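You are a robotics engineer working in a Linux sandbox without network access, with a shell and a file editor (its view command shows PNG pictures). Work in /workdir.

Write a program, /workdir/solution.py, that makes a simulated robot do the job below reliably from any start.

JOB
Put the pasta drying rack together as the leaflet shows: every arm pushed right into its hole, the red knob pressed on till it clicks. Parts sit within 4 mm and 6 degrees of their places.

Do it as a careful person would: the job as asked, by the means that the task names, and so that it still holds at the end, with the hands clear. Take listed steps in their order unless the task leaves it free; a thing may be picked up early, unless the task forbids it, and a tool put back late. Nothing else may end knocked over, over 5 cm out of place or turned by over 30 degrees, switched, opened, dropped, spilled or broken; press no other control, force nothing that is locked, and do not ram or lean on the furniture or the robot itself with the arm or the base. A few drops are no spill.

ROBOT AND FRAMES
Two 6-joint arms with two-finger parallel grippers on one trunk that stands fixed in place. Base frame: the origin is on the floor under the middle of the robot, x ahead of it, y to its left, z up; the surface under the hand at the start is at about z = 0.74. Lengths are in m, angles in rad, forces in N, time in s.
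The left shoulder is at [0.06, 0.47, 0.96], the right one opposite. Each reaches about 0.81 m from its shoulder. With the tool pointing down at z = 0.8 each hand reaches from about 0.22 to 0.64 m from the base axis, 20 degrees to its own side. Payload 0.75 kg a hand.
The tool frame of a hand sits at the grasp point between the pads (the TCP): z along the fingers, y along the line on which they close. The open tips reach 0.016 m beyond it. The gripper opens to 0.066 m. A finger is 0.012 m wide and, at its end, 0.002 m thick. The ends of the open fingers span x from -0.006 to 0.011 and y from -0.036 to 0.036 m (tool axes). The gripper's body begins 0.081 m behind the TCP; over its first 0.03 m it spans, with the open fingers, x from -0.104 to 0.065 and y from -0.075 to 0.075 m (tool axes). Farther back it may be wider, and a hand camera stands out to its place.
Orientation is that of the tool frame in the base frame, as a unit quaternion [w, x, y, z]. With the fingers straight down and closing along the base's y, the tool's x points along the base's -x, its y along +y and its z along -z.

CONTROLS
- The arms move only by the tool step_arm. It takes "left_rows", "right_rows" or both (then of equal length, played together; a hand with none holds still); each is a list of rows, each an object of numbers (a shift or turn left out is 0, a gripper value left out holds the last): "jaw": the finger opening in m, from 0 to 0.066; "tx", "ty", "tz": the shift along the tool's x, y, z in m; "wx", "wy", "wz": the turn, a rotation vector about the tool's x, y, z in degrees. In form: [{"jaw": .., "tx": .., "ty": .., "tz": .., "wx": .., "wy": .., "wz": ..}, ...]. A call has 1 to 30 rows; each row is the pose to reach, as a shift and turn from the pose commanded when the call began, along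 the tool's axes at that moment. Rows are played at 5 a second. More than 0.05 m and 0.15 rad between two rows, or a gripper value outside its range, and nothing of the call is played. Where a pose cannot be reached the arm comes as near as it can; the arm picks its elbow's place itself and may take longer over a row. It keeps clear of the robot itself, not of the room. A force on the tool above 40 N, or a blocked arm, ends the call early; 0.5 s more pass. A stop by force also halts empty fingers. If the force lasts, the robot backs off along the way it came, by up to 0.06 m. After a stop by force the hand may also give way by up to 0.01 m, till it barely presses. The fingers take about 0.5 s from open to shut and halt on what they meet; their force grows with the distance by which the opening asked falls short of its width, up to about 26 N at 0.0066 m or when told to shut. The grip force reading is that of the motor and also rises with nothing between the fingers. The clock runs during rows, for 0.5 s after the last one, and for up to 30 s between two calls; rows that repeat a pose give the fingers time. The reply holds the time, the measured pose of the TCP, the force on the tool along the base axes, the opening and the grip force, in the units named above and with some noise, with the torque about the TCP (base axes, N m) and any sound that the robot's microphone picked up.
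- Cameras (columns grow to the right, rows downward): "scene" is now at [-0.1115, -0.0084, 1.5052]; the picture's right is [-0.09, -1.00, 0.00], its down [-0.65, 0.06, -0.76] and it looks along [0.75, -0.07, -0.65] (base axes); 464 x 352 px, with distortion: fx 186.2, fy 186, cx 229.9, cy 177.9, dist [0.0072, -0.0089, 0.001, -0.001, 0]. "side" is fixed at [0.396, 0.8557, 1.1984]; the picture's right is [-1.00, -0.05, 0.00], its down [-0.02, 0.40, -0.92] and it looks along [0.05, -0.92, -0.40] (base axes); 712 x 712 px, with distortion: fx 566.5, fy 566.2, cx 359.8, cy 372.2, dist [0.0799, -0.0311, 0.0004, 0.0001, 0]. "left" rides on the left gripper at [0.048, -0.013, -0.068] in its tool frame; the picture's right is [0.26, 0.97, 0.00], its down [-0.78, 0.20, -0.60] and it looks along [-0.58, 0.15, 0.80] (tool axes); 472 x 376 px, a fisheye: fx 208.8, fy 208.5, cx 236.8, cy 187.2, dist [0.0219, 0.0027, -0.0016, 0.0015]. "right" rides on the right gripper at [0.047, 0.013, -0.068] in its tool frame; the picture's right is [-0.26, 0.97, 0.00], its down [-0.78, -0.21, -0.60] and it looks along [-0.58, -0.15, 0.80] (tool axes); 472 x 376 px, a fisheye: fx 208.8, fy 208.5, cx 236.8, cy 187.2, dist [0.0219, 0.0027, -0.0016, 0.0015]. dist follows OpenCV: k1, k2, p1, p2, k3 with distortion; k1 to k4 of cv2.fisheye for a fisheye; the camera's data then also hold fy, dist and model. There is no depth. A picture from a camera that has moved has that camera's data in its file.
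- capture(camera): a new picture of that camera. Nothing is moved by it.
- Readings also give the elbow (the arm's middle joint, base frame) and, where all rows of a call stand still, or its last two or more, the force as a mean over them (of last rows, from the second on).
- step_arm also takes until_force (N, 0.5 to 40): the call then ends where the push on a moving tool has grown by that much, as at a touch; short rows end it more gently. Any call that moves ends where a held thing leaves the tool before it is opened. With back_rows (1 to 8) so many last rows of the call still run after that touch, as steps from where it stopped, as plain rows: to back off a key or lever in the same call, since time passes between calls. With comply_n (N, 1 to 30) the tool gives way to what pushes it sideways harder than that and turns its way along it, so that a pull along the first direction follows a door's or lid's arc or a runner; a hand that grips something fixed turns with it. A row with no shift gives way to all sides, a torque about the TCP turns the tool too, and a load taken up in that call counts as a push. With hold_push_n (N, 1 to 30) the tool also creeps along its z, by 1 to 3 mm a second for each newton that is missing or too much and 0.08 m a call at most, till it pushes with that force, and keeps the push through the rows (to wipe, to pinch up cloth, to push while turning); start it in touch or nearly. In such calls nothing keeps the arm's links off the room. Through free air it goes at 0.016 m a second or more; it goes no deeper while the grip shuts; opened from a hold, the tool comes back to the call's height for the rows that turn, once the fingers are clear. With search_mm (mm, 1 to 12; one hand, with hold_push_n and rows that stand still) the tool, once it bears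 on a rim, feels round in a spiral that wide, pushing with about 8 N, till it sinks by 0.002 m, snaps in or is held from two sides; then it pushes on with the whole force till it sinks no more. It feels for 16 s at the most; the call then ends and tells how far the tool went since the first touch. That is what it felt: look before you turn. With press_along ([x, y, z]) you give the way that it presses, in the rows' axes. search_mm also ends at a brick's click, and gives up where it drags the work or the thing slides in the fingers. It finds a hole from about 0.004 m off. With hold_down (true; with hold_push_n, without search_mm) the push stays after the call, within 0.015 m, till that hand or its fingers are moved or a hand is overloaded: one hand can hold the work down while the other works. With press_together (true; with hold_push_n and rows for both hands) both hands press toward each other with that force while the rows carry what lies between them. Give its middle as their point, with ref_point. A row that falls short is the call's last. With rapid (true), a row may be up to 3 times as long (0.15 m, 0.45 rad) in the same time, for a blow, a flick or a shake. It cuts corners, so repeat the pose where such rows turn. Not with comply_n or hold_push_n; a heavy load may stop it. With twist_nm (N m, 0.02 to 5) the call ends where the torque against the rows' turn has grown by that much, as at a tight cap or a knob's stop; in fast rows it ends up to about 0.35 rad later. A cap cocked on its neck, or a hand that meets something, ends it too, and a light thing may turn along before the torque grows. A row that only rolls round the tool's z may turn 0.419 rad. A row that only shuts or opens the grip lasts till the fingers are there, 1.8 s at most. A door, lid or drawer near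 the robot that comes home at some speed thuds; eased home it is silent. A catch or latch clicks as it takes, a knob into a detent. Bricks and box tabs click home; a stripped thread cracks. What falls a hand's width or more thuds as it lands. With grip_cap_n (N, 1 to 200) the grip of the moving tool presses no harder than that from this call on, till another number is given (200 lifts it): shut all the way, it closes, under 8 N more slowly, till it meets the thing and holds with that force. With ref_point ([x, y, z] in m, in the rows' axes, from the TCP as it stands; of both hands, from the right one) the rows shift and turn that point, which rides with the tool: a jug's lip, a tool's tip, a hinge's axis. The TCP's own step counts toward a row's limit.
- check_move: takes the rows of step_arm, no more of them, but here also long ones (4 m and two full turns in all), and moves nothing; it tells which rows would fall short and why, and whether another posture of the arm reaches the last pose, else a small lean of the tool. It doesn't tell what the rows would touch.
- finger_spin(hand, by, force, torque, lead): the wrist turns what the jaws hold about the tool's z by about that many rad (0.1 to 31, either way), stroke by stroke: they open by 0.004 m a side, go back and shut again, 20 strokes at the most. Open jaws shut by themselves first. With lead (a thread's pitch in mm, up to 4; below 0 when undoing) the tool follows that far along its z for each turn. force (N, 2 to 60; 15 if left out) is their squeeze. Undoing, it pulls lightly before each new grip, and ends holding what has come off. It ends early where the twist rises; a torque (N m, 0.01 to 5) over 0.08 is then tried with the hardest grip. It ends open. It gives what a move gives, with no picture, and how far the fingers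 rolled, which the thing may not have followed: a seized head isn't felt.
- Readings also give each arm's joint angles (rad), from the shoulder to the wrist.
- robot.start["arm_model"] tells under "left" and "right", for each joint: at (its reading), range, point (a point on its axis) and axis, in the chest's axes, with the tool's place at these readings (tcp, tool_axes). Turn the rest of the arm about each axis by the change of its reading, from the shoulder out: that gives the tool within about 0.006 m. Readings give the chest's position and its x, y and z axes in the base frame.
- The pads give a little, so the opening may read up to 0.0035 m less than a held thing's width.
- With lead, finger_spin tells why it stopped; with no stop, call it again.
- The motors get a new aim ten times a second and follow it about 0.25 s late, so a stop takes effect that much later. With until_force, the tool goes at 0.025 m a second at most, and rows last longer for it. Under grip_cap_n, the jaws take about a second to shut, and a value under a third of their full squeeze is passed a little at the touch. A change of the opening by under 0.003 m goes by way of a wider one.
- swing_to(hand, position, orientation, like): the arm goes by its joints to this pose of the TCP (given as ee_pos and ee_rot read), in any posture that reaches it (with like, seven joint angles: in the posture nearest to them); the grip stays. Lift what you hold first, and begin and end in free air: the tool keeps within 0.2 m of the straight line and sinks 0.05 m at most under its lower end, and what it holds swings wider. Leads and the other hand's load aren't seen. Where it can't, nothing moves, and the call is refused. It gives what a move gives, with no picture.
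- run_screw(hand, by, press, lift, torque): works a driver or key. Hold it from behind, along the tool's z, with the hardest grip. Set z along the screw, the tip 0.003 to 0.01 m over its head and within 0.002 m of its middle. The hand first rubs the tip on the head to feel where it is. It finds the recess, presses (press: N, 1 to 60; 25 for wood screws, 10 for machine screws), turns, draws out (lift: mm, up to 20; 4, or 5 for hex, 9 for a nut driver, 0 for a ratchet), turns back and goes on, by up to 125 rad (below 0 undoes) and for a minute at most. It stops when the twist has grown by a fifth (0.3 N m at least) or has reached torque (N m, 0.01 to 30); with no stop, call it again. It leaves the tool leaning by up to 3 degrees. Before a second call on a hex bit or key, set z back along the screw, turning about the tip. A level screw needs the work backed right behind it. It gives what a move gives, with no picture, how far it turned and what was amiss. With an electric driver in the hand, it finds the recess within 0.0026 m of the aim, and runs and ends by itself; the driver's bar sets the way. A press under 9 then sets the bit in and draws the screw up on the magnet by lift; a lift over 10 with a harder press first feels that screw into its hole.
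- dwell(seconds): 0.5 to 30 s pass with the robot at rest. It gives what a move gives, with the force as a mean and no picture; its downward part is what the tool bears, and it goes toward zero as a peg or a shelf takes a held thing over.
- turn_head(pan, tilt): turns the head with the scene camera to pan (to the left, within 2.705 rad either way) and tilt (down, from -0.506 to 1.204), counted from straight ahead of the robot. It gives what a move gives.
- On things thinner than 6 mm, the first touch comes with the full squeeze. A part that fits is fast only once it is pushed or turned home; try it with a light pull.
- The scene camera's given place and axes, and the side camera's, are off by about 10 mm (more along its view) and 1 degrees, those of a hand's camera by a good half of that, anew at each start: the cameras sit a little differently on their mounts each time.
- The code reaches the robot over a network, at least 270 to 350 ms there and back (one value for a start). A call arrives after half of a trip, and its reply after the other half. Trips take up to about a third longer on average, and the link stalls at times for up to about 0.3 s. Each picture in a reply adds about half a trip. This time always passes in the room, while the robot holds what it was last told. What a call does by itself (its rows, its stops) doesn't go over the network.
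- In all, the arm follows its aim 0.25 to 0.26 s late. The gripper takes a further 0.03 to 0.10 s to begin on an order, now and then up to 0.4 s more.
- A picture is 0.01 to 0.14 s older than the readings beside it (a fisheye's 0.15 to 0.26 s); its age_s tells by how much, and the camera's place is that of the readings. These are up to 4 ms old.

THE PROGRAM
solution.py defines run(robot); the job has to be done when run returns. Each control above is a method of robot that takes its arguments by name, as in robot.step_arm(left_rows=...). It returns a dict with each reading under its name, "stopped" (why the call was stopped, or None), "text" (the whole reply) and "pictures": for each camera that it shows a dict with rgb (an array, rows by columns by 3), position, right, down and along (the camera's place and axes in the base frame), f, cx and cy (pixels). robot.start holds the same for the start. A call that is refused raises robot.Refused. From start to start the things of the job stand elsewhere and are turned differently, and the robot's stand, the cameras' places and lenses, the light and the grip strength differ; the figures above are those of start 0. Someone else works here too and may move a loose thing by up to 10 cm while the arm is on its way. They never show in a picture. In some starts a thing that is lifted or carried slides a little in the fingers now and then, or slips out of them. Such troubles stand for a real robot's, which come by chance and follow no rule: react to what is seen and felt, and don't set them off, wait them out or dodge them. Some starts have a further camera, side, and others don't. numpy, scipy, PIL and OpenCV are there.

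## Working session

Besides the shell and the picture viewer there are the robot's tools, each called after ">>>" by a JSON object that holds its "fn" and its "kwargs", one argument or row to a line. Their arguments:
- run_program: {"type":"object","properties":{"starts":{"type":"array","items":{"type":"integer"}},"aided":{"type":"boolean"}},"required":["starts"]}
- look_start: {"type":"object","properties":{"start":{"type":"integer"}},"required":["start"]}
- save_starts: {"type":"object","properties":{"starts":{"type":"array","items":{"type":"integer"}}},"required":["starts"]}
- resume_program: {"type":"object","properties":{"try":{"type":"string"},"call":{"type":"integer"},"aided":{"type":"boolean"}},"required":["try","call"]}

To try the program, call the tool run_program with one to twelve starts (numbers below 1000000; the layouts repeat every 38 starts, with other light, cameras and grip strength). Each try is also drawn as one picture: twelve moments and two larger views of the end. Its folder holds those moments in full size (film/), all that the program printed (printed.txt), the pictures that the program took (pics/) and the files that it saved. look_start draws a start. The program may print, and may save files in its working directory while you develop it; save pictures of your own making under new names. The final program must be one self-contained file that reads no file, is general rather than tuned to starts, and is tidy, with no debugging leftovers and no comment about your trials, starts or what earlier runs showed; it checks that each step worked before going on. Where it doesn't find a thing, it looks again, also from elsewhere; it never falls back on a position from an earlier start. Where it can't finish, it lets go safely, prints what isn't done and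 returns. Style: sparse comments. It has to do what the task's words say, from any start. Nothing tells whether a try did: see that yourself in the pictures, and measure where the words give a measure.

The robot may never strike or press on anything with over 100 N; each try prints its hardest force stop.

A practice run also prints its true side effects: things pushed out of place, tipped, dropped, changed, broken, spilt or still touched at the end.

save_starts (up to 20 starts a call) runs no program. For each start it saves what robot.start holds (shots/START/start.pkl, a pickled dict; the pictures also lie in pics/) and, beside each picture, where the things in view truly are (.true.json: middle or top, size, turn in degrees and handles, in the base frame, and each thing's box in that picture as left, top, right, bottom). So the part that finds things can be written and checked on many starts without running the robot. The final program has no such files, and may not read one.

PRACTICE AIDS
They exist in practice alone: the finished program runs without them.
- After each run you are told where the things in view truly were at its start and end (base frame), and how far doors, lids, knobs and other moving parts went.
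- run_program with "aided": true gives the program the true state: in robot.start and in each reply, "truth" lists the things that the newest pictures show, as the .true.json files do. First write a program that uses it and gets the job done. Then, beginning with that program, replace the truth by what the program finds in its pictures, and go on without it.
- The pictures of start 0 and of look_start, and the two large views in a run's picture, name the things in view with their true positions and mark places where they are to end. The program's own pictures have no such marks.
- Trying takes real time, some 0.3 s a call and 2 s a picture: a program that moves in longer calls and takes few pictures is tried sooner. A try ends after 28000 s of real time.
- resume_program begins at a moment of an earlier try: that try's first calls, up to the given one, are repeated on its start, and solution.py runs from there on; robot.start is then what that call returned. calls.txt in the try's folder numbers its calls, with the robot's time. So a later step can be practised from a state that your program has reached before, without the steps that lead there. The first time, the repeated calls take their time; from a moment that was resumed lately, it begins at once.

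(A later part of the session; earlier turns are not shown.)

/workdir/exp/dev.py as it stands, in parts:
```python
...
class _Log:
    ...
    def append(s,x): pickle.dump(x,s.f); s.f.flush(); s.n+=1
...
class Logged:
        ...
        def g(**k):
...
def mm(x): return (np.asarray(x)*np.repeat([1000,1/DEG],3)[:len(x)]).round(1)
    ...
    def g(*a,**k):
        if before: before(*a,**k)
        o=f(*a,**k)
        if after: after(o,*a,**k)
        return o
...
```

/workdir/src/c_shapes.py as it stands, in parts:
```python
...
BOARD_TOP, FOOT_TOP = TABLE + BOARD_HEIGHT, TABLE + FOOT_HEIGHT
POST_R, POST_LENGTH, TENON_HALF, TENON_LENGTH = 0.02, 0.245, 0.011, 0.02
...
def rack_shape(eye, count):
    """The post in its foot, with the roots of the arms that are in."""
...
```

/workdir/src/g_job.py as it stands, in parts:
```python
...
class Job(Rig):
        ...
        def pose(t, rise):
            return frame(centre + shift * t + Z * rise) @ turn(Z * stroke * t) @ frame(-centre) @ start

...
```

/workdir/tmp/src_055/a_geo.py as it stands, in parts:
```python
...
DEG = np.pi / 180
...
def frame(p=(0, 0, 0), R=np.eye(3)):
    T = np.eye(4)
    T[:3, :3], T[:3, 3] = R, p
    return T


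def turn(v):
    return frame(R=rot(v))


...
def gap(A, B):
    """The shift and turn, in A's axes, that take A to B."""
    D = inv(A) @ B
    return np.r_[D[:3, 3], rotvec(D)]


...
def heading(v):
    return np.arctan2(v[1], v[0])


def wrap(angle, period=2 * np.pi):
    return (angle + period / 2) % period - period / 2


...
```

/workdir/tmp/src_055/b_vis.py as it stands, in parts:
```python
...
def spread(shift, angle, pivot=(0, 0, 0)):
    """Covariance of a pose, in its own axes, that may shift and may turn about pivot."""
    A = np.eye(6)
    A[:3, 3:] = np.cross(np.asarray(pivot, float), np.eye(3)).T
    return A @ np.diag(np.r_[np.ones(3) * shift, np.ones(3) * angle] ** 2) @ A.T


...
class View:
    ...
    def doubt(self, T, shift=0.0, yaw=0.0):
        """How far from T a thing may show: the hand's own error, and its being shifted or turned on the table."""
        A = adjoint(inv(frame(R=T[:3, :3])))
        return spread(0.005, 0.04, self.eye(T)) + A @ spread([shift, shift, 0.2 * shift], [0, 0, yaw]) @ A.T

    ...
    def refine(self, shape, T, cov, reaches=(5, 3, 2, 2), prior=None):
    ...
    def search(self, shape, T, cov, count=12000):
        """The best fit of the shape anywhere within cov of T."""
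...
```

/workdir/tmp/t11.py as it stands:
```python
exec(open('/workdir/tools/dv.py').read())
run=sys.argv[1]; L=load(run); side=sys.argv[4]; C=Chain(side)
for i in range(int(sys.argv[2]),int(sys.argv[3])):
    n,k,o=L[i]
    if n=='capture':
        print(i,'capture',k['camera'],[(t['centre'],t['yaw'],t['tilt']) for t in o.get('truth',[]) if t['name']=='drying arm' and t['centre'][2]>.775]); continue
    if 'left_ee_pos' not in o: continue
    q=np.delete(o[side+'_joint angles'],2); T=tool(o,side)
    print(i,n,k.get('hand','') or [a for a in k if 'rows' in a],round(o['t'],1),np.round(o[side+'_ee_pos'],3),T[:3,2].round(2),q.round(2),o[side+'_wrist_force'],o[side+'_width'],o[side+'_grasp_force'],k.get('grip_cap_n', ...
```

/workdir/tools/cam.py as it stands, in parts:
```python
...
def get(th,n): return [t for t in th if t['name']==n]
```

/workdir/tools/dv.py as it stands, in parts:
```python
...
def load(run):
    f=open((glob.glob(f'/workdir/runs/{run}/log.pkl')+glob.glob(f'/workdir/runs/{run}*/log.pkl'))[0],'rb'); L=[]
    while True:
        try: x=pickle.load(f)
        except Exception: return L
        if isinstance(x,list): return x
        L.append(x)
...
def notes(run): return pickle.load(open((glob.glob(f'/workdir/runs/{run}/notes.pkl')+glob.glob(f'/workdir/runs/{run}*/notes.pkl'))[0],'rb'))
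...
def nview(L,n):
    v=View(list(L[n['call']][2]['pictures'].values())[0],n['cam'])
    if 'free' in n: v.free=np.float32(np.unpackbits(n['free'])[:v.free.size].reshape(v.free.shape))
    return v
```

```bash
cd /workdir && awk '$1>=670' runs/055_start262/dev.txt | grep -v creep | cut -c1-220 | head -120; cat tools/nv.py; cat tools/dv.py
```

```text
 670    see rack 0.67 0 [-5.1  3.   0.3 -0.4  1.2 -1.5]
 670    see arm 7 0.89 1 [ 2.   0.2  6.9  0.3 -1.  -0. ]
 670   gauge 6 28.9 {0: 28.6, 1: 28.6, 2: 28.7, 3: 29.2, 4: 27.9, 5: 29.1, 6: 29.6}
 670 STEP set_dowel (7,)
 677 SURVEY t=974 real=1055 foot [ 0.448 -0.004] [([0.448, -0.005, 0.753], 64.0, 0)] {'post': 0, 'arm': 1, 'knob': 1, 'stray arm': 0} {0: 28.6, 1: 28.6, 2: 28.7, 3: 29.2, 4: 27.9, 5: 29.1, 6: 29.6}
 677 TURN 86 154 [([0.447, -0.005, 0.867], 154.0, 0)]
 683    see post 0.66 0 [-0.9  0.9  0.2 -0.1  0.2 -0.3]
 688   gripped right post 0.0393 [-0.2 -0.   0.5 -0.   0.3  0. ]
 688   place [0.46 0.  ] [ 0.448 -0.004]
 695   turned [ 0.4676 -0.0048] -124 [([0.463, -0.004, 0.867], -124.0, 0)] [([0.463, -0.004, 0.753], 146.0, 0)]
 697   place [0.46 0.  ] [ 0.448 -0.004]
 700    see arm 0.92 0 [-0.   9.2 -2.5 -0.5 -0.5  0.7]
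 702    see arm 0.89 0 [-1.3 -1.7  0.  -0.   0.5 -0.4]
 708   gripped left arm 0.0108 [ 0.5  0.   0.5 -0.1 -0.1  0.2]
 710    see held arm 0.90 0 [-0.6 -0.5  0.3 -0.1 -0.7 -0. ]
 716    see held arm 0.90 0 [ 0.1 -0.  -0.8 -0.2 -0.7  0. ]
 717    see arm 0.80 0 [-2.3 -5.1  4.3 -0.9  1.6 -0. ]
 717      cmp 0.63 0.80 [ -1.4  -7.1 -30.1  -0.6   1.    0. ] sd [3.1 9.1 1.  1.6 0.6] read [ -0.8  -2.8 -34.2   0.2  -0.6]
 717    see hole 0.59 1 [-8.3  2.2  0.9  0.2  2.2 -0.4]
 717      cmp 0.59 0.90 [  0.3  -8.3 -30.9  -0.9  -0.3   0. ] sd [3.7 0.9 3.7 0.7 2.2] read [ -0.8  -2.8 -34.2   0.2  -0.6]
 720      cmp 0.66 0.93 [  0.7   1.6 -13.7  -0.1  -0.    0. ] sd [3.1 9.3 0.7 1.2 0.5] read [  0.6   1.8 -14.9   0.   -0.2]
 720      cmp 0.62 0.93 [  3.3   1.5 -13.6   0.7   0.1   0. ] sd [3.2 0.7 3.2 0.6 1.6] read [  0.6   1.8 -14.9   0.   -0.2]
 727    progress [-0.2  7.5] [ 0.6 -0.1] 22N {0: 28.8, 1: 28.9, 2: 28.4, 3: 29.2, 4: 28.2, 5: 27.8, 6: 29.1, 7: -0.5} [2]
 731      cmp 0.66 0.95 [ -1.9  -0.4 -12.9  -0.6  -0.5   0. ] sd [2.9 9.  0.6 1.2 0.5] read [ -0.1   0.3 -12.9  -0.1   0.3]
 731      cmp 0.64 0.93 [  1.7  -0.1 -12.9  -1.1   0.1   0. ] sd [3.2 0.8 3.3 0.6 1.7] read [ -0.1   0.3 -12.9  -0.1   0.3]
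 742    progress [-0.7  7.8] [2.1 0.7] 22N {0: 27.9, 1: 29.1, 2: 28.5, 3: 28.2, 4: 29.3, 5: 28.2, 6: 28.7, 7: -0.2} [2]
 746      cmp 0.63 0.92 [ -0.6  -1.3 -13.7   0.3   0.1   0. ] sd [3.  8.9 0.6 1.2 0.5] read [ -1.4  -1.  -14.    0.1  -0.2]
 746      cmp 0.66 0.94 [  2.   -0.7 -13.6   0.    0.5   0. ] sd [3.2 0.7 3.3 0.6 1.6] read [ -1.4  -1.  -14.    0.1  -0.2]
 757    progress [0.2 8.1] [1.6 1.7] 23N {0: 28.5, 1: 27.9, 2: 29.3, 3: 29.3, 4: 27.6, 5: 29.5, 6: 28.9, 7: -0.2} [2]
 761      cmp 0.64 0.88 [ -2.9   0.9 -13.5  -0.9  -1.7   0. ] sd [2.8 9.1 0.6 1.3 0.5] read [  0.4   0.9 -13.6  -0.2   0.2]
 761      cmp 0.65 0.90 [  1.    0.5 -13.   -0.7  -0.7   0. ] sd [3.3 0.8 3.3 0.6 1.7] read [  0.4   0.9 -13.6  -0.2   0.2]
 764      cmp 0.65 0.91 [ -1.2   0.6 -12.2  -0.3  -0.    0. ] sd [2.9 9.1 0.6 1.2 0.5] read [ -0.8   1.2 -12.8  -0.2  -0.2]
 764      cmp 0.62 0.93 [  3.3   0.8 -10.9   0.5   1.9   0. ] sd [3.3 0.7 3.2 0.5 1.7] read [ -0.8   1.2 -12.8  -0.2  -0.2]
 771    progress [0.9 6.8] [-0.4  0.2] 22N {0: 28.7, 1: 28.9, 2: 28.5, 3: 29.2, 4: 28.5, 5: 28.4, 6: 29.3, 7: 0.4} [2]
 775      cmp 0.65 0.95 [ -0.6  -1.4 -12.9  -0.7  -1.2   0. ] sd [2.9 8.9 0.5 1.2 0.5] read [  1.   -1.  -12.6   0.    0.1]
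 775      cmp 0.65 0.94 [  3.6  -0.7 -11.9  -0.4   0.6   0. ] sd [3.3 0.7 3.2 0.6 1.7] read [  1.   -1.  -12.6   0.    0.1]
 778      cmp 0.64 0.92 [ -0.3  -1.1 -11.7  -0.4   0.3   0. ] sd [2.9 8.9 0.6 1.2 0.5] read [  0.1  -0.4 -12.1   0.2   0. ]
 778      cmp 0.68 0.95 [  2.7  -1.2 -12.3  -0.8   0.4   0. ] sd [3.3 0.8 3.1 0.5 1.6] read [  0.1  -0.4 -12.1   0.2   0. ]
 784    see hole 0.60 0 [ 0.2 -0.2  0.4 -0.9  0.9  0.1]
 784    progress [1.3 5. ] [-0.6  3.4] 22N {0: 28.5, 1: 28.1, 2: 29.6, 3: 28.7, 4: 28.1, 5: 28.9, 6: 28.3, 7: 1.2} [2]
 788      cmp 0.65 0.95 [ -0.9   0.5 -14.4   0.1  -0.6   0. ] sd [2.9 9.  0.6 1.2 0.5] read [  0.9   0.1 -14.9   0.1   0.1]
 788      cmp 0.62 0.91 [  2.5   0.6 -14.3   0.1  -0.1   0. ] sd [3.4 0.8 3.1 0.6 1.7] read [  0.9   0.1 -14.9   0.1   0.1]
 795    progress [-0.6  8.1] [ 1.8 -0.4] 22N {0: 28.5, 1: 28.9, 2: 28.4, 3: 29.3, 4: 27.5, 5: 29.5, 6: 28.9, 7: -1.3} [2]
 797 TROUBLE Trouble("the arm wouldn't go in") [('set_dowel', 1847), ('insert_dowel', 1803), ('enter', 1218)]
 803 SURVEY t=1139 real=1255 foot [ 0.46  -0.004] [([0.463, -0.004, 0.753], 146.0, 0)] {'post': 0, 'arm': 0, 'knob': 1, 'stray arm': 0} {0: 28.3, 1: 28.9, 2: 28.4, 3: 29.4, 4: 27.7, 5: 29.0, 6: 29.1, 17: -366.2}
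 809    see held arm 0.95 0 [ 0.3 -0.  -1.4 -0.3 -1.4  0. ]
 810    see arm 0.86 0 [ 3.1 -4.   4.7 -0.5  0.8  0. ]
 810      cmp 0.65 0.86 [ -1.7   0.5 -29.9  -0.4  -0.8   0. ] sd [ 2.6 10.   1.7  1.6  0.5] read [ -5.8   3.4 -34.8   0.   -1.6]
 810      cmp 0.66 0.95 [ -3.2   2.3 -30.9   1.9  -0.9   0. ] sd [3.7 0.9 3.3 0.6 2. ] read [ -5.8   3.4 -34.8   0.   -1.6]
 813      cmp 0.65 0.95 [  1.2  -2.4 -14.4  -0.5   0.3   0. ] sd [2.3 9.  0.8 1.2 0.5] read [  3.1  -1.  -14.5  -0.2   0.1]
 813      cmp 0.66 0.92 [  0.7  -1.7 -15.1  -0.3   0.2   0. ] sd [3.3 0.7 2.9 0.6 1.6] read [  3.1  -1.  -14.5  -0.2   0.1]
 820    progress [5.6 1.8] [0.4 1.3] 22N {0: 28.8, 1: 29.1, 2: 28.9, 3: 28.2, 4: 29.4, 5: 28.8, 6: 28.6, 7: 5.6} [0]
 822    progress [12.1  0.1] [0.1 0.6] 23N {0: 28.3, 1: 28.9, 2: 28.4, 3: 29.4, 4: 27.7, 5: 29.2, 6: 29.1, 7: 10.5} [0]
 825    progress [29.1  3.9] [0.7 0.1] 3N {0: 28.2, 1: 29.1, 2: 28.7, 3: 28.7, 4: 29.3, 5: 28.3, 6: 29.0, 7: 29.6} [1]
 827    progress [29.8  8.9] [0.  1.8] 2N {0: 28.6, 1: 29.0, 2: 28.3, 3: 28.5, 4: 29.2, 5: 27.7, 6: 29.7, 7: 27.8} [3]
 829    progress [33.6 10. ] [1.1 2.3] 2N {0: 28.9, 1: 27.9, 2: 29.2, 3: 29.5, 4: 28.0, 5: 29.4, 6: 28.7, 7: 27.4} [3]
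 831    progress [38.3 10.8] [1.5 2.6] 3N {0: 28.5, 1: 29.0, 2: 28.2, 3: 28.7, 4: 28.2, 5: 27.8, 6: 29.6, 7: 28.2} [3]
 837    see rack 0.57 1 [-8.4  5.   1.9  1.3  0.7  2.5]
 837    see arm 8 0.84 1 [ 1.2  2.5  7.   2.3 -0.6  0. ]
 837   gauge 7 28.9 {0: 28.1, 1: 29.1, 2: 29.0, 3: 27.9, 4: 29.0, 5: 28.9, 6: 28.7, 7: 29.1}
 837 STEP set_knob ()
 842 SURVEY t=1190 real=1318 foot [ 0.46  -0.004] [([0.463, -0.004, 0.753], 146.0, 0)] {'post': 0, 'arm': 0, 'knob': 1, 'stray arm': 0} {0: 28.1, 1: 29.1, 2: 29.0, 3: 27.9, 4: 29.0, 5: 28.9, 6: 28.7, 7: 29.1}
 845   knob seen [ 0.6024 -0.4101  0.7794] tilt 2 head -72 [([0.599, -0.406, 0.773], 172.0, 0)]
 847   knob seen [ 0.5997 -0.4093  0.7815] tilt 1 head -120 [([0.599, -0.406, 0.773], 172.0, 0)]
 848    see knob 0.78 1 [-2.8  0.9  2.   0.1 -1.6 -0.7]
 854   gripped right knob 0.033 [ 0.8  0.   0.3 -0.1  0.4  0.1]
 856    see held knob 0.75 0 [-0.5 -0.1 -0.2 -0.5  0.1 -0. ]
 860    see rack 0.58 0 [-0.2 -0.1 -0.  -0.   0.1 -0.1]
 863    see held knob 0.77 0 [-0.1 -0.1 -0.2  0.2 -0.1 -0. ]
 864    see knob 0.75 0 [ 4.4 -4.8  0.4  0.7  1.3 -0. ]
 864      cmp 0.63 0.75 [  7.2   2.  -34.9   0.5  -1.8   0. ] sd [2.6 1.5 0.6 1.2 1.8] read [  2.4  -2.2 -33.8  -0.1  -0.1]
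 864      cmp 0.60 0.77 [  7.4   1.5 -34.3  -0.7  -0.5   0. ] sd [0.8 1.3 0.9 1.6 1.1] read [  2.4  -2.2 -33.8  -0.1  -0.1]
 867      cmp 0.63 0.95 [-2.2  1.1 -9.7  0.4 -0.4  0. ] sd [2.7 1.4 0.8 1.2 1.6] read [ -1.8   1.  -10.9   0.5  -0.5]
 867      cmp 0.71 0.73 [-1.3  0.5 -9.7 -1.   0.1  0. ] sd [0.6 1.  0.7 1.4 0.9] read [ -1.8   1.  -10.9   0.5  -0.5]
 875    see hole 0.59 0 [0.2 0.2 0.3 0.4 0.1 0.3]
 875    progress [ 8.9 -0.3] [ 0.5 -0. ] 24N [([0.464, -0.003, 1.002], -87.0, 1)] [0]
 876 NOTE step_arm ['heard: snap']
 877   pressed True [([0.464, -0.003, 1.002], -87.0, 1)]
 882    see rack 0.48 1 [ 7.4  2.8 -7.5  0.9 -2.4  4.7]
 882    see knob on the post 0.88 3 [ 1.2  0.4  9.  -0.5  0.7  0. ]
 882 TROUBLE Trouble('the knob stands proud') [('set_knob', 1877)]
 889 SURVEY t=1252 real=1370 foot [ 0.46  -0.004] [([0.463, -0.004, 0.753], 146.0, 0)] {'post': 0, 'arm': 0, 'knob': 0, 'stray arm': 0} {0: 28.1, 1: 29.1, 2: 29.0, 3: 27.9, 4: 29.0, 5: 28.9, 6: 28.7, 7: 29.1}
 892    see rack 0.54 2 [ -4.1   7.5 -11.8   0.7  -0.3  -1.9]
 892    see knob on the post 0.83 6 [ 0.8 -0.8 13.2 -0.9 -0.2 -0. ]
 892 TROUBLE Trouble('the knob stands proud') [('set_knob', 1877)]
 897 SURVEY t=1263 real=1377 foot [ 0.46  -0.004] [([0.463, -0.004, 0.753], 146.0, 0)] {'post': 0, 'arm': 0, 'knob': 0, 'stray arm': 0} {0: 28.1, 1: 29.1, 2: 29.0, 3: 27.9, 4: 29.0, 5: 28.9, 6: 28.7, 7: 29.1}
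 900    see rack 0.65 6 [ -3.7  -1.2 -15.5  -0.4   1.   -0.8]
 900    see knob on the post 0.82 13 [-1.7 -1.  18.4 -0.   0.1 -0. ]
 900 TROUBLE Trouble('the knob stands proud') [('set_knob', 1877)]
 905 SURVEY t=1273 real=1384 foot [ 0.46  -0.004] [([0.463, -0.004, 0.753], 146.0, 0)] {'post': 0, 'arm': 0, 'knob': 0, 'stray arm': 0} {0: 28.1, 1: 29.1, 2: 29.0, 3: 27.9, 4: 29.0, 5: 28.9, 6: 28.7, 7: 29.1}
 908    see rack 0.51 1 [-0.3  0.4 -1.8 -1.1 -1.   1.8]
 908    see knob on the post 0.82 3 [ 1.  -2.   2.9 -0.3 -0.3 -0. ]
 908 STEP stand_clear ()
 910 END real=1388 {'step_arm': 698, 'swing_to': 297, 'capture': 282, 'turn_head': 0}
# usage: nv.py RUN call[,call...] [half] [scale] : overlays of notes (fit: green/cyan, prior guess: red)
exec(open('/workdir/tools/dv.py').read())
run=sys.argv[1]; L=load(run); N=notes(run); ims=[]; lab=[]
half=int(sys.argv[3]) if len(sys.argv)>3 else 0; sc=float(sys.argv[4]) if len(sys.argv)>4 else 2
for c in map(int,sys.argv[2].split(',')):
    while not L[c][2]['pictures']: c+=1
    pic=list(L[c][2]['pictures'].values())[0]
    im=cv2.resize(pic['rgb'][...,::-1].copy(),None,fx=sc,fy=sc,interpolation=cv2.INTER_CUBIC); ns=[n for n in N if n['call']==c]; cen=[]
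    for n,col in zip(ns,[(255,0,0),(0,200,0),(0,0,255),(255,0,255),(255,255,0)]*9):
        for u in n['uv']: cv2.circle(im,tuple(int(a) for a in np.clip((u+0.5)*sc,-1e4,1e4)),1,col,-1)
        cen.append(np.median(n['uv'],0))
    if half: im=crop(im,np.mean(cen,0) if cen else (236,188),half,sc)
    ims.append(im); lab.append('%d %s '%(c,list(L[c][2]['pictures'])[0])+' '.join('%s %.2f'%(n['tag'],n['share']) for n in ns))
sheet(ims,int(sys.argv[5]) if len(sys.argv)>5 else 2,labels=lab)
import sys,glob,pickle,json,time
sys.path.insert(0,'/workdir/tools')
for f in sorted(glob.glob('/workdir/src/[a-y]_*.py')): exec(compile(open(f).read(),f,'exec'))
np.set_printoptions(precision=4, suppress=True, linewidth=170)
import cam
def q2R(q): return Rotation.from_quat([q[1],q[2],q[3],q[0]]).as_matrix()
def tool(o,h): return frame(o[h+'_ee_pos'],q2R(o[h+'_ee_rot']))
def load(run):
    f=open((glob.glob(f'/workdir/runs/{run}/log.pkl')+glob.glob(f'/workdir/runs/{run}*/log.pkl'))[0],'rb'); L=[]
    while True:
        try: x=pickle.load(f)
        except Exception: return L
        if isinstance(x,list): return x
        L.append(x)
def shots(L,c):
    last=None
    for i,l in enumerate(L):
        n,o=l[0],l[2]
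        if 'left_ee_pos' in o: last=o
        if n=='capture' and c in o['pictures']: yield i,o['pictures'][c],last,o.get('truth')
def draw(v,items,sc=2,gamma=1):
    im=cv2.resize((255*(v.rgb[...,::-1]/255)**gamma*(0.7+0.3*v.free[...,None])).astype(np.uint8),None,fx=sc,fy=sc,interpolation=cv2.INTER_CUBIC)
    for (shape,T),c in zip(items,[(255,0,0),(0,255,0),(255,255,0),(255,0,255),(0,0,255)]*9):
        for u in v.project(apply(T,shape(v.eye(T))[:,:3])): cv2.circle(im,tuple(int(a) for a in np.clip((u+0.5)*sc,-1e4,1e4)),1,c,-1)
    return im
def crop(im,c,half,sc):
    c=np.clip((np.array(c)+.5)*sc,0,[im.shape[1],im.shape[0]]).astype(int); return cv2.copyMakeBorder(im,half,half,half,half,0)[c[1]:c[1]+2*half,c[0]:c[0]+2*half]
def sheet(ims,cols,out='/workdir/tmp/a.png',labels=None):
    h=max(i.shape[0] for i in ims); w=max(i.shape[1] for i in ims); S=np.zeros(((len(ims)+cols-1)//cols*h,cols*w,3),np.uint8)
    for k,im in enumerate(ims):
        im=im.copy()
        if labels: cv2.putText(im,str(labels[k]),(3,14),0,0.5,(0,255,0),1)
        S[k//cols*h:k//cols*h+im.shape[0],k%cols*w:k%cols*w+im.shape[1]]=im
    cv2.imwrite(out,S)
def bundle(items,mk,g0,gs,iters=6,scale=None,reaches=(2,2)):
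    # items: [view,T,cov,prior,arg]; mk(g,arg)->shape ; shared parameters g
    g=np.array(g0,float); gs=np.array(gs,float); n=len(g)
    for it in range(iters):
        Hs=np.diag(gs**-2.); bs=(g0-g)/gs**2; sh=[]
        for I in items:
            v,T,cov,prior,arg=I; f=v.refine(mk(g,arg),T,cov,reaches,prior); I[1]=T=f.pose; sh.append(f.share); eye=v.eye(T)
            E=mk(g,arg)(eye); uv,nr,pol,J=v.linearise(T,E); off,w,seen=v.probe(uv,nr,pol,2); w=w/(1+(off/0.7)**2)**2
            try: Jg=np.stack([((mk(g+np.eye(n)[i]*1e-6,arg)(eye)[:,:3]-E[:,:3])*J[:,:3]).sum(1)/1e-6 for i in range(n)],1)
            except ValueError: continue
            A=np.c_[Jg,J]; H=A.T@(A*w[:,None]); b=A.T@(w*off); H[n:,n:]+=inv(cov)*.5; b[n:]+=inv(cov)*.5@gap(T,prior)
            K=H[:n,n:]@inv(H[n:,n:]); Hs+=H[:n,:n]-K@H[n:,:n]; bs+=b[:n]-K@b[n:]
        g=g+np.linalg.solve(Hs,bs); print(it,'share %.3f'%np.mean(sh),(g*(1000 if scale is None else np.array(scale))).round(2))
    print('sd',(np.sqrt(np.diag(inv(Hs)))*0.3*(1000 if scale is None else np.array(scale))).round(2))
    return g
def notes(run): return pickle.load(open((glob.glob(f'/workdir/runs/{run}/notes.pkl')+glob.glob(f'/workdir/runs/{run}*/notes.pkl'))[0],'rb'))
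def noteview(L,n):
    c=[k for k in L[n['call']][2]['pictures']][0]; v=View(L[n['call']][2]['pictures'][c],n.get('cam'))
    if 'tool' in n:
        v=v.without(finger_hulls(n['tool'],n['width']))
    return v
def commands(L,upto):
    cmd={s:tool(L[0][2],s) for s in ('left','right')}
    for n,k,o in L[:upto+1]:
        if n=='swing_to': cmd[k['hand']]=frame(k['position'],q2R(k['orientation']))
        for s in cmd:
            if n=='step_arm' and s+'_rows' in k:
                x=k[s+'_rows'][-1]; cmd[s]=cmd[s]@twist(np.array([x.get(a,0) for a in ('tx','ty','tz','wx','wy','wz')])*np.repeat([1,DEG],3))
    return cmd
def nview(L,n):
    v=View(list(L[n['call']][2]['pictures'].values())[0],n['cam'])
    if 'free' in n: v.free=np.float32(np.unpackbits(n['free'])[:v.free.size].reshape(v.free.shape))
    return v
```

```bash
cd /workdir && python3 tools/nv.py 055_start262 720,727,837,860,882,900 300 2.5 3
```

```text
(no output)
```

View /workdir/tmp/a.png

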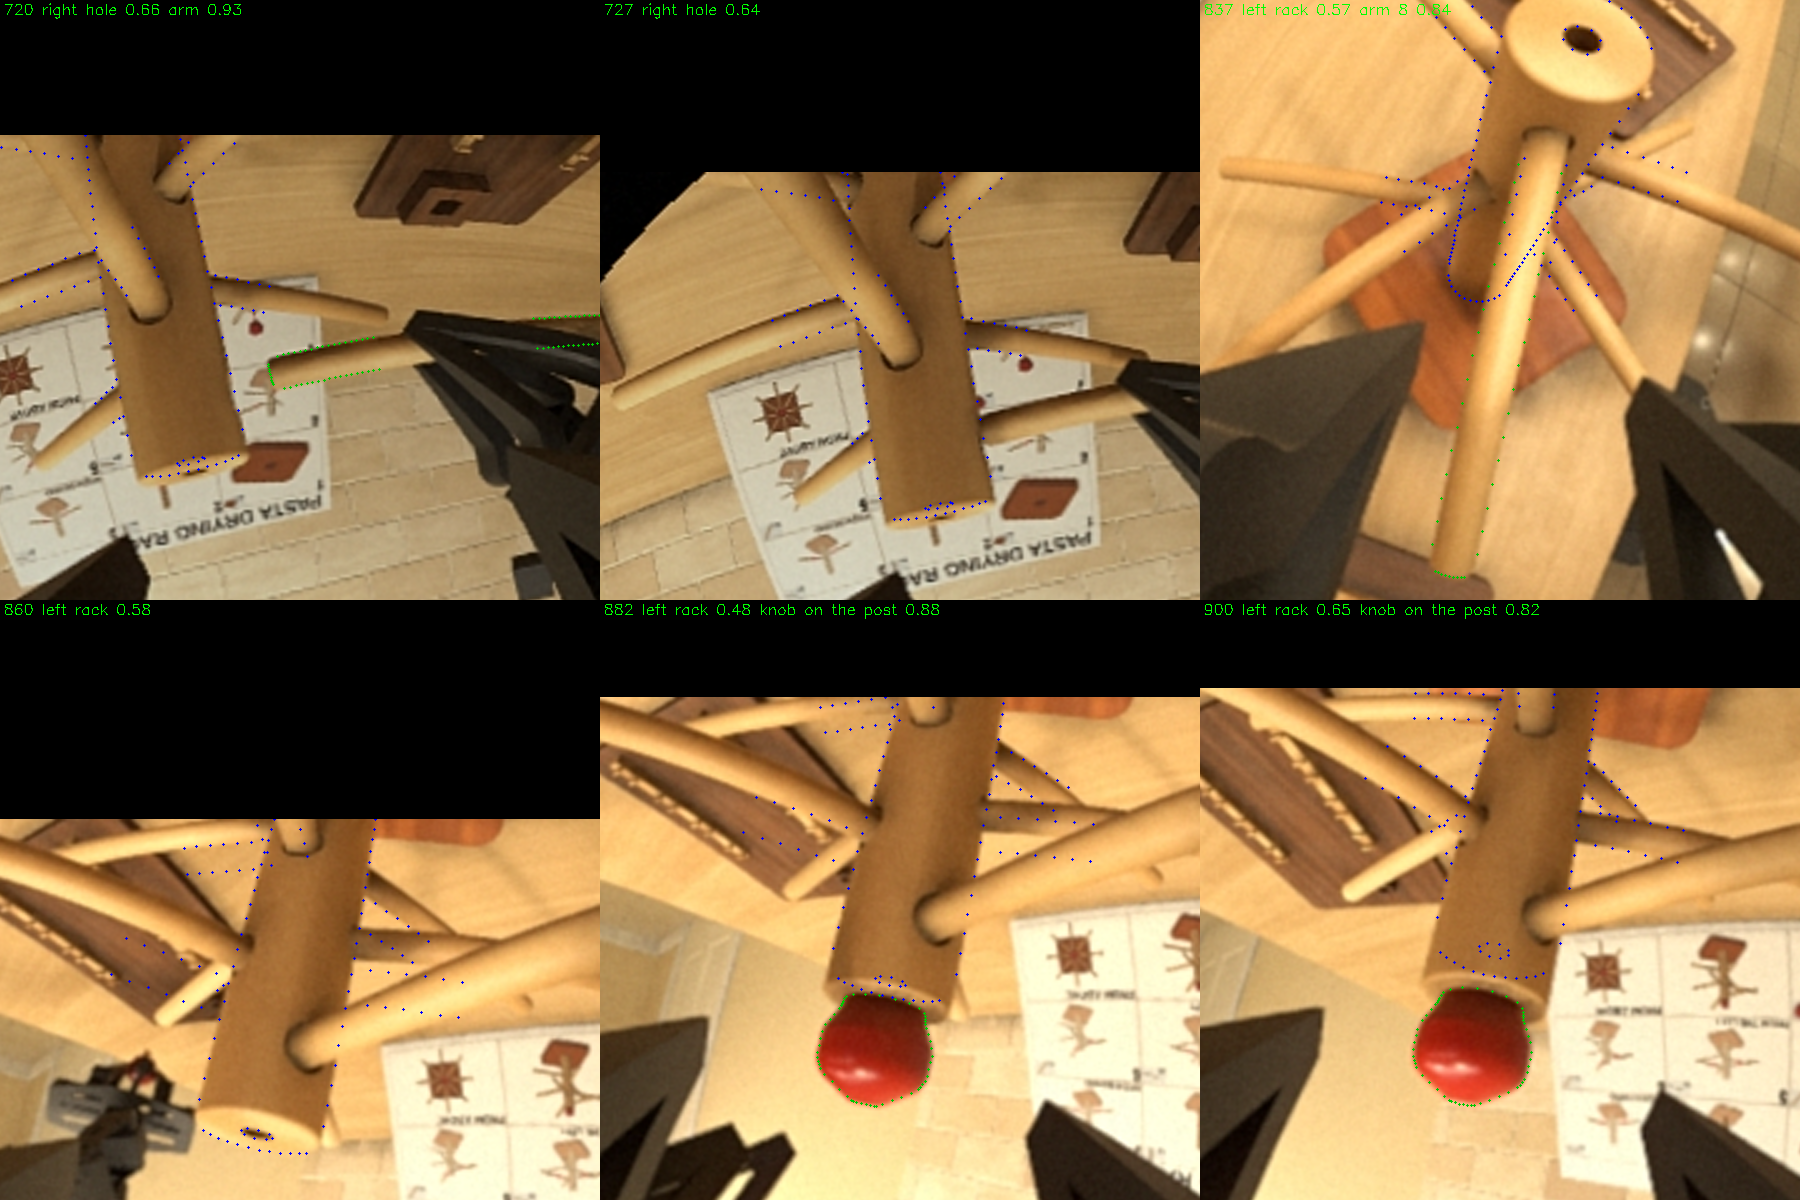

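```bash
cd /workdir && cat > tmp/t35.py <<'E'
exec(open('/workdir/tools/dv.py').read())
import os
out=[]
for pre in sys.argv[1:]:
  for d in sorted(glob.glob(f'/workdir/runs/{pre}*')):
    run=os.path.basename(d)
    try: L=load(run); N=notes(run)
    except Exception as e: print(run,e); continue
    steps=[(int(l.split()[0]),l.split()[2]+l.split()[3]) for l in open(d+'/dev.txt') if ' STEP ' in l]
    bad=[];tot=0
    for n in N:
        if n['tag'] not in('rack','hole'): continue
        st=[s for c,s in steps if c<=n['call']][-1]
        if not st.startswith(('set_dowel','set_knob')): continue
        t=[t for t in L[n['call']][2].get('truth') or [] if t['name']=='rack post']
        if not t: continue
        e=wrap(heading(n['T'][:,0])-t[0]['yaw']*DEG)/DEG; tot+=1
        out.append((run,n['call'],n['tag'],st,e,n['share']))
        if abs(e)>9: bad.append('%d%s%s:%.0f(%.2f)'%(n['call'],n['tag'][0],st[-3] if 'dowel' in st else 'K',e,n['share']))
    print(run,tot,len(bad),' '.join(bad[:14]))
pickle.dump(out,open('/workdir/tmp/yaws.pkl','wb'))
E
python3 tmp/t35.py 046 047 049 055
```

```text
046_start76 124 0 
046_start77 115 7 727rK:-118(0.55) 731hK:-121(0.53) 730hK:-122(0.69) 734hK:-122(0.54) 733hK:-118(0.62) 740hK:-121(0.51) 742hK:-119(0.48)
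046_start78 122 0 
046_start79 107 0 
046_start80 117 0 
046_start81 139 0 
046_start82 108 0 
046_start83 110 0 
046_start84 105 0 
046_start85 127 0 
046_start86 154 0 
046_start87 145 0 
047_start100 109 0 
047_start102 104 0 
047_start103 126 0 
047_start104 108 0 
047_start105 107 0 
047_start106 105 0 
047_start107 112 0 
047_start108 113 0 
047_start109 147 0 
047_start110 108 0 
047_start111 86 0 
047_start113 129 0 
049_start126 116 1 180r1:-15(0.69)
049_start127 108 0 
049_start128 109 0 
049_start129 129 0 
049_start130 121 0 
049_start131 124 0 
049_start132 99 0 
049_start133 139 0 
049_start134 114 0 
049_start135 128 0 
049_start136 112 0 
049_start137 121 0 
055_start253 113 0 
055_start255 100 0 
055_start256 123 0 
055_start257 116 0 
055_start258 115 0 
055_start259 113 0 
055_start260 116 0 
055_start261 143 0 
055_start262 145 9 860rK:-136(0.58) 864hK:-135(0.63) 863hK:-133(0.60) 867hK:-136(0.63) 866hK:-135(0.71) 875hK:-136(0.59) 882rK:-130(0.48) 892rK:-137(0.54) 900rK:-136(0.65)
055_start263 105 0 
055_start264 105 0 
055_start265 138 0 
```

```bash
cd /workdir && python3 - <<'E'
import pickle
o=pickle.load(open('tmp/yaws.pkl','rb'))
print([(c,t,round(e,1),round(s,2)) for r,c,t,st,e,s in o if r=='055_start262' and 690<c<840])
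E
python3 tools/nv.py 055_start262 716,719,745,787,809,812 170 5 3; python3 tmp/t11.py 055_start262 716 730 left
```

```text
[(695, 'rack', np.float64(-0.2), np.float64(0.72)), (713, 'rack', np.float64(1.2), np.float64(0.64)), (717, 'hole', np.float64(1.3), np.float64(0.63)), (716, 'hole', np.float64(0.1), np.float64(0.59)), (720, 'hole', np.float64(1.1), np.float64(0.66)), (719, 'hole', np.float64(1.1), np.float64(0.62)), (727, 'hole', np.float64(1.5), np.float64(0.64)), (731, 'hole', np.float64(1.2), np.float64(0.66)), (730, 'hole', np.float64(0.2), np.float64(0.64)), (742, 'hole', np.float64(1.5), np.float64(0.62)), (746, 'hole', np.float64(1.4), np.float64(0.63)), (745, 'hole', np.float64(0.6), np.float64(0.66)), (757, 'hole', np.float64(1.6), np.float64(0.62)), (761, 'hole', np.float64(1.4), np.float64(0.64)), (760, 'hole', np.float64(0.2), np.float64(0.65)), (764, 'hole', np.float64(1.4), np.float64(0.65)), (763, 'hole', np.float64(1.2), np.float64(0.62)), (771, 'hole', np.float64(1.4), np.float64(0.64)), (775, 'hole', np.float64(1.5), np.float64(0.65)), (774, 'hole', np.float64(0.8), np.float64(0.65)), (778, 'hole', np.float64(1.5), np.float64(0.64)), (777, 'hole', np.float64(-0.1), np.float64(0.68)), (784, 'hole', np.float64(1.6), np.float64(0.6)), (788, 'hole', np.float64(1.4), np.float64(0.65)), (787, 'hole', np.float64(0.4), np.float64(0.62)), (795, 'hole', np.float64(1.8), np.float64(0.65)), (806, 'rack', np.float64(-1.2), np.float64(0.66)), (810, 'hole', np.float64(-1.1), np.float64(0.65)), (809, 'hole', np.float64(0.7), np.float64(0.66)), (813, 'hole', np.float64(-0.2), np.float64(0.65)), (812, 'hole', np.float64(-0.0), np.float64(0.66)), (820, 'hole', np.float64(-0.1), np.float64(0.65)), (822, 'hole', np.float64(-0.1), np.float64(0.65)), (825, 'hole', np.float64(-0.3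), np.float64(0.67)), (827, 'hole', np.float64(-0.4), np.float64(0.64)), (829, 'hole', np.float64(-0.2), np.float64(0.65)), (831, 'hole', np.float64(-0.0), np.float64(0.66)), (837, 'rack', np.float64(0.3), np.float64(0.57))]
716 capture left [([0.528, 0.007, 0.865], 10.0, 12), ([0.427, -0.06, 0.848], 57.0, 11), ([0.474, -0.07, 0.898], -80.0, 12), ([0.407, 0.032, 0.881], -33.0, 11), ([0.431, 0.116, 0.965], -79.0, 11), ([0.498, 0.052, 0.914], -122.0, 12), ([0.398, -0.016, 0.931], 10.0, 11), ([0.518, -0.041, 0.947], -34.0, 11)]
717 capture right [([0.528, 0.007, 0.865], 10.0, 12), ([0.427, -0.06, 0.848], 57.0, 11), ([0.474, -0.07, 0.898], -80.0, 12), ([0.407, 0.032, 0.881], -33.0, 11), ([0.431, 0.116, 0.965], -79.0, 11), ([0.498, 0.052, 0.914], -122.0, 12), ([0.398, -0.016, 0.931], 10.0, 11), ([0.518, -0.041, 0.947], -34.0, 11)]
718 step_arm ['left_rows'] 1044.0 [0.451 0.098 0.968] [ 0.13 -0.72 -0.68] [0.56 0.34 1.64 0.9  0.77 1.83] [-9.5, 6.3, -0.2] 0.0108 22.4  
719 capture left [([0.528, 0.007, 0.865], 10.0, 12), ([0.427, -0.06, 0.848], 57.0, 11), ([0.474, -0.07, 0.898], -80.0, 12), ([0.407, 0.032, 0.881], -33.0, 11), ([0.444, 0.102, 0.961], -79.0, 11), ([0.498, 0.052, 0.914], -122.0, 12), ([0.398, -0.016, 0.931], 10.0, 11), ([0.518, -0.041, 0.947], -34.0, 11)]
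720 capture right [([0.528, 0.007, 0.865], 10.0, 12), ([0.427, -0.06, 0.848], 57.0, 11), ([0.474, -0.07, 0.898], -80.0, 12), ([0.407, 0.032, 0.881], -33.0, 11), ([0.444, 0.102, 0.962], -79.0, 11), ([0.498, 0.052, 0.914], -122.0, 12), ([0.398, -0.016, 0.931], 10.0, 11), ([0.518, -0.041, 0.947], -34.0, 11)]
721 step_arm ['left_rows'] 1047.2 [0.451 0.094 0.969] [ 0.13 -0.72 -0.69] [0.57 0.34 1.63 0.88 0.77 1.85] [-9.1, 7.4, -0.3] 0.0108 22.6  
722 step_arm ['left_rows'] 1048.2 [0.45 0.09 0.97] [ 0.13 -0.72 -0.69] [0.58 0.35 1.62 0.87 0.76 1.87] [-9.5, 7.6, 0.1] 0.0108 22.2  
723 step_arm ['left_rows'] 1049.3 [0.452 0.088 0.969] [ 0.13 -0.71 -0.69] [0.58 0.35 1.61 0.87 0.76 1.87] [-9.0, 7.3, 0.0] 0.0108 22.6  
724 step_arm ['left_rows'] 1050.4 [0.452 0.084 0.97 ] [ 0.13 -0.71 -0.69] [0.58 0.36 1.6  0.87 0.76 1.88] [-9.3, 7.5, 0.1] 0.0108 22.8  
725 step_arm ['left_rows'] 1051.4 [0.454 0.081 0.97 ] [ 0.13 -0.72 -0.69] [0.59 0.37 1.58 0.86 0.76 1.89] [-10.6, 7.2, 1.0] 0.0108 22.6  
726 step_arm ['left_rows'] 1052.5 [0.455 0.078 0.97 ] [ 0.13 -0.72 -0.69] [0.59 0.38 1.57 0.86 0.76 1.9 ] [-10.4, 8.2, 0.6] 0.0108 22.2  
727 capture right [([0.53, 0.004, 0.865], 10.0, 14), ([0.429, -0.063, 0.847], 57.0, 10), ([0.476, -0.074, 0.896], -80.0, 12), ([0.409, 0.027, 0.884], -33.0, 10), ([0.448, 0.082, 0.963], -79.0, 11), ([0.501, 0.047, 0.916], -122.0, 10), ([0.4, -0.022, 0.932], 10.0, 13), ([0.521, -0.048, 0.946], -34.0, 11)]
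728 step_arm ['left_rows'] 1055.1 [0.451 0.091 0.97 ] [ 0.13 -0.71 -0.69] [0.57 0.35 1.61 0.86 0.77 1.88] [13.1, -8.8, -1.7] 0.0108 22.1  
729 step_arm ['left_rows'] 1056.6 [0.449 0.097 0.97 ] [ 0.14 -0.71 -0.69] [0.57 0.33 1.64 0.87 0.76 1.87] [-9.6, 5.5, -0.6] 0.0108 22.8  
```

View /workdir/tmp/a.png

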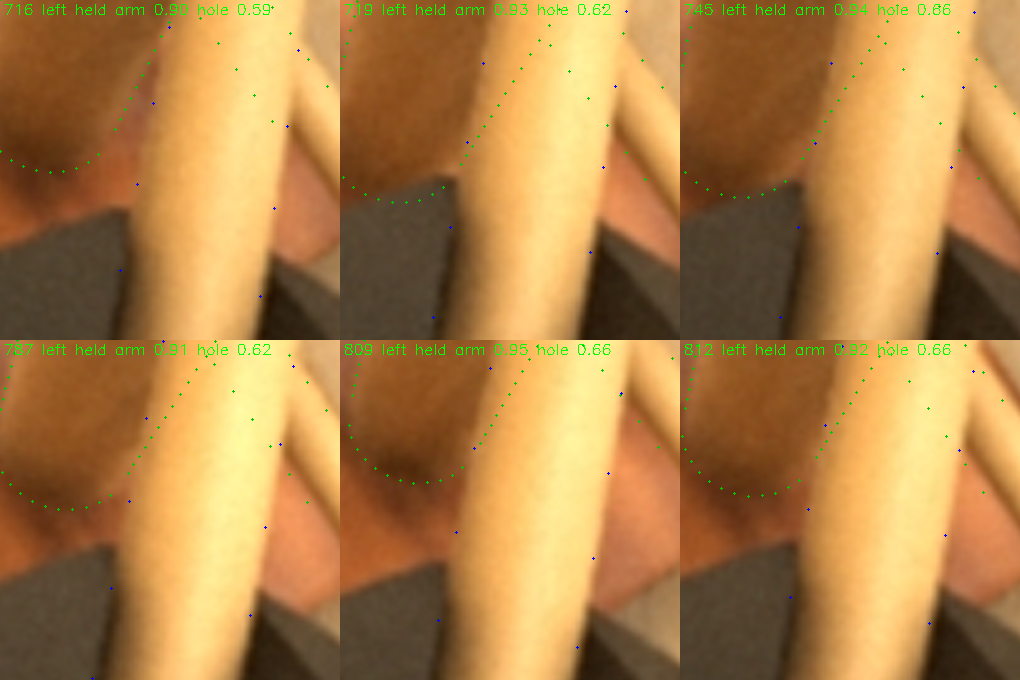

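```bash
cd /workdir && cat > tmp/t36.py <<'E'
exec(open('/workdir/tools/dv.py').read())
import os
for pre in sys.argv[1:]:
  for d in sorted(glob.glob(f'/workdir/runs/{pre}*')):
    run=os.path.basename(d); L=load(run); N=notes(run)
    k=[int(l.split()[0]) for l in open(d+'/dev.txt') if ' STEP set_knob' in l]
    if not k: continue
    ns=[n for n in N if n['tag']=='rack' and n['call']>k[0]]
    if not ns: continue
    n=ns[0]; v=nview(L,n); t=[t for t in L[n['call']][2].get('truth') or [] if t['name']=='rack post'][0]
    sh=lambda eye: rack_shape(eye,8)
    T0=frame([t['centre'][0]+0.003,t['centre'][1]-0.003,FOOT_TOP-TENON_LENGTH])@turn(Z*t['yaw']*DEG)
    f=v.search(sh,T0,v.doubt(T0,0.01,0.06))
    cov=spread(0.003,[0.02,0.02,0.15],Z*0.2)
    fs=[v.refine(sh,f.pose@turn(Z*a),cov) for a in np.arange(30)*12*DEG]
    e=lambda T:wrap(heading(T[:,0])-t['yaw']*DEG)/DEG
    good=max([g for g in fs if abs(e(g.pose))<9],key=lambda g:g.score); bad=max([g for g in fs if abs(e(g.pose))>20],key=lambda g:g.score)
    print(run,n['call'],'search %.2f %.1f e%.0f'%(f.share,f.score,e(f.pose)),'good %.2f %.1f'%(good.share,good.score),'bad %.2f %.1f e%.0f'%(bad.share,bad.score,e(bad.pose)),'logged %.2f e%.0f'%(n['share'],e(n['T'])))
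E
python3 tmp/t36.py 046 055
```

```text
046_start76 748 search 0.59 32.7 e1 good 0.60 34.3 bad 0.51 23.1 e-145 logged 0.60 e2
046_start77 727 search 0.58 34.6 e-0 good 0.58 35.0 bad 0.55 29.7 e-119 logged 0.55 e-118
046_start78 757 search 0.56 29.8 e0 good 0.56 29.9 bad 0.51 24.0 e-131 logged 0.59 e-0
046_start79 668 search 0.66 41.0 e-1 good 0.66 42.0 bad 0.60 31.8 e-179 logged 0.66 e-0
046_start80 647 search 0.62 36.5 e-1 good 0.62 36.6 bad 0.54 25.2 e-141 logged 0.63 e-1
046_start81 794 search 0.61 33.6 e-2 good 0.61 33.4 bad 0.48 21.2 e141 logged 0.61 e-2
046_start82 769 search 0.67 43.1 e-1 good 0.66 42.5 bad 0.58 29.5 e96 logged 0.66 e-1
046_start83 662 search 0.61 36.5 e0 good 0.61 38.8 bad 0.51 26.8 e-132 logged 0.61 e-0
046_start84 693 search 0.61 36.2 e-3 good 0.60 35.5 bad 0.51 24.1 e-134 logged 0.60 e-3
046_start85 724 search 0.72 53.8 e1 good 0.68 49.5 bad 0.59 38.9 e-133 logged 0.70 e1
046_start86 868 search 0.66 35.0 e-2 good 0.65 34.5 bad 0.55 23.4 e-136 logged 0.66 e-2
046_start87 778 search 0.71 54.4 e-0 good 0.70 54.5 bad 0.60 38.7 e-132 logged 0.70 e-0
055_start253 721 search 0.64 38.4 e2 good 0.65 39.4 bad 0.59 34.5 e-59 logged 0.64 e2
055_start255 697 search 0.71 53.2 e-1 good 0.71 53.1 bad 0.63 42.4 e-132 logged 0.70 e-1
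055_start256 816 search 0.57 32.6 e-2 good 0.57 33.5 bad 0.45 19.0 e141 logged 0.57 e-2
055_start257 728 search 0.62 38.8 e-3 good 0.63 39.5 bad 0.57 30.9 e-134 logged 0.62 e-3
055_start258 696 search 0.57 32.6 e-1 good 0.57 33.1 bad 0.52 25.9 e72 logged 0.58 e-1
055_start259 723 search 0.66 43.7 e1 good 0.66 43.7 bad 0.58 34.7 e122 logged 0.67 e1
055_start260 697 search 0.60 36.4 e1 good 0.61 37.9 bad 0.49 21.9 e113 logged 0.61 e1
055_start261 931 search 0.70 45.5 e1 good 0.71 44.9 bad 0.68 41.9 e-134 logged 0.70 e0
055_start262 860 search 0.60 33.5 e-1 good 0.58 32.0 bad 0.51 23.0 e179 logged 0.58 e-136
055_start263 690 search 0.57 32.3 e1 good 0.56 32.8 bad 0.51 25.8 e-132 logged 0.57 e4
055_start264 664 search 0.66 42.1 e-2 good 0.66 42.2 bad 0.57 29.4 e-144 logged 0.66 e-2
055_start265 808 search 0.68 45.7 e-1 good 0.68 45.9 bad 0.56 33.6 e58 logged 0.68 e-1
```

```bash
cd /workdir && cat > tmp/t36.py <<'E'
exec(open('/workdir/tools/dv.py').read())
import os
for pre in sys.argv[1:]:
  for d in sorted(glob.glob(f'/workdir/runs/{pre}*')):
    run=os.path.basename(d); L=load(run); N=notes(run); S=pickle.load(open(d+'/states.pkl','rb'))
    k=[int(l.split()[0]) for l in open(d+'/dev.txt') if ' STEP set_knob' in l]
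    if not k: continue
    ns=[n for n in N if n['tag']=='rack' and n['call']>k[0]]
    if not ns: continue
    n=ns[0]; v=nview(L,n); t=[t for t in L[n['call']][2].get('truth') or [] if t['name']=='rack post'][0]
    sh=lambda eye: rack_shape(eye,8)
    T0=pickle.loads(S[k[0]])[2]['rack']
    f=v.search(sh,T0,v.doubt(T0,0.01,0.06))
    cov=spread(0.003,[0.02,0.02,0.15],Z*0.2)
    fs=[v.refine(sh,f.pose@turn(Z*a),cov) for a in np.arange(30)*12*DEG]
    e=lambda T:wrap(heading(T[:,0])-t['yaw']*DEG)/DEG
    good=max([g for g in fs if abs(e(g.pose))<9],key=lambda g:g.score); bad=max([g for g in fs if abs(e(g.pose))>20],key=lambda g:g.score)
    print(run,n['call'],'prior e%.0f'%e(T0),'search %.2f %.1f e%.0f'%(f.share,f.score,e(f.pose)),mm(gap(T0,f.pose)) if 0 else (gap(T0,f.pose)[:3]*1000).round(1),'good %.2f %.1f'%(good.share,good.score),'bad %.2f %.1f e%.0f'%(bad.share,bad.score,e(bad.pose)),'logged %.2f e%.0f'%(n['share'],e(n['T'])))
E
python3 tmp/t36.py 046_start7 055_start26
```

```text
046_start76 748 prior e-3 search 0.59 33.0 e1 [-5.3 -1.3  2.2] good 0.59 33.8 bad 0.51 23.5 e-179 logged 0.60 e2
046_start77 727 prior e0 search 0.57 33.0 e3 [-2.8  1.9  1.4] good 0.53 27.9 bad 0.55 29.8 e-118 logged 0.55 e-118
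046_start78 757 prior e1 search 0.56 30.8 e-0 [  5.  -11.8   0.8] good 0.58 33.1 bad 0.50 22.5 e142 logged 0.59 e-0
046_start79 668 prior e-0 search 0.65 39.6 e-1 [20.6 11.3  3.3] good 0.66 41.7 bad 0.59 31.1 e-179 logged 0.66 e-0
055_start260 697 prior e-1 search 0.61 37.4 e1 [4.9 6.7 0.2] good 0.61 37.7 bad 0.48 22.1 e133 logged 0.61 e1
055_start261 931 prior e1 search 0.70 45.8 e1 [-4.5  1.4  0. ] good 0.71 45.0 bad 0.67 40.9 e-134 logged 0.70 e0
055_start262 860 prior e-2 search 0.58 32.8 e-0 [-5.3  0.2  1.7] good 0.57 32.1 bad 0.58 32.4 e-136 logged 0.58 e-136
055_start263 690 prior e-1 search 0.57 33.6 e4 [-10.3   0.6   2.1] good 0.57 34.5 bad 0.51 26.2 e-91 logged 0.57 e4
055_start264 664 prior e-1 search 0.66 41.9 e-2 [-3.6 -6.2  1.3] good 0.67 42.5 bad 0.56 28.7 e-144 logged 0.66 e-2
055_start265 808 prior e-1 search 0.68 45.9 e-1 [-11.8   4.8   1.6] good 0.67 45.3 bad 0.57 34.5 e58 logged 0.68 e-1
```

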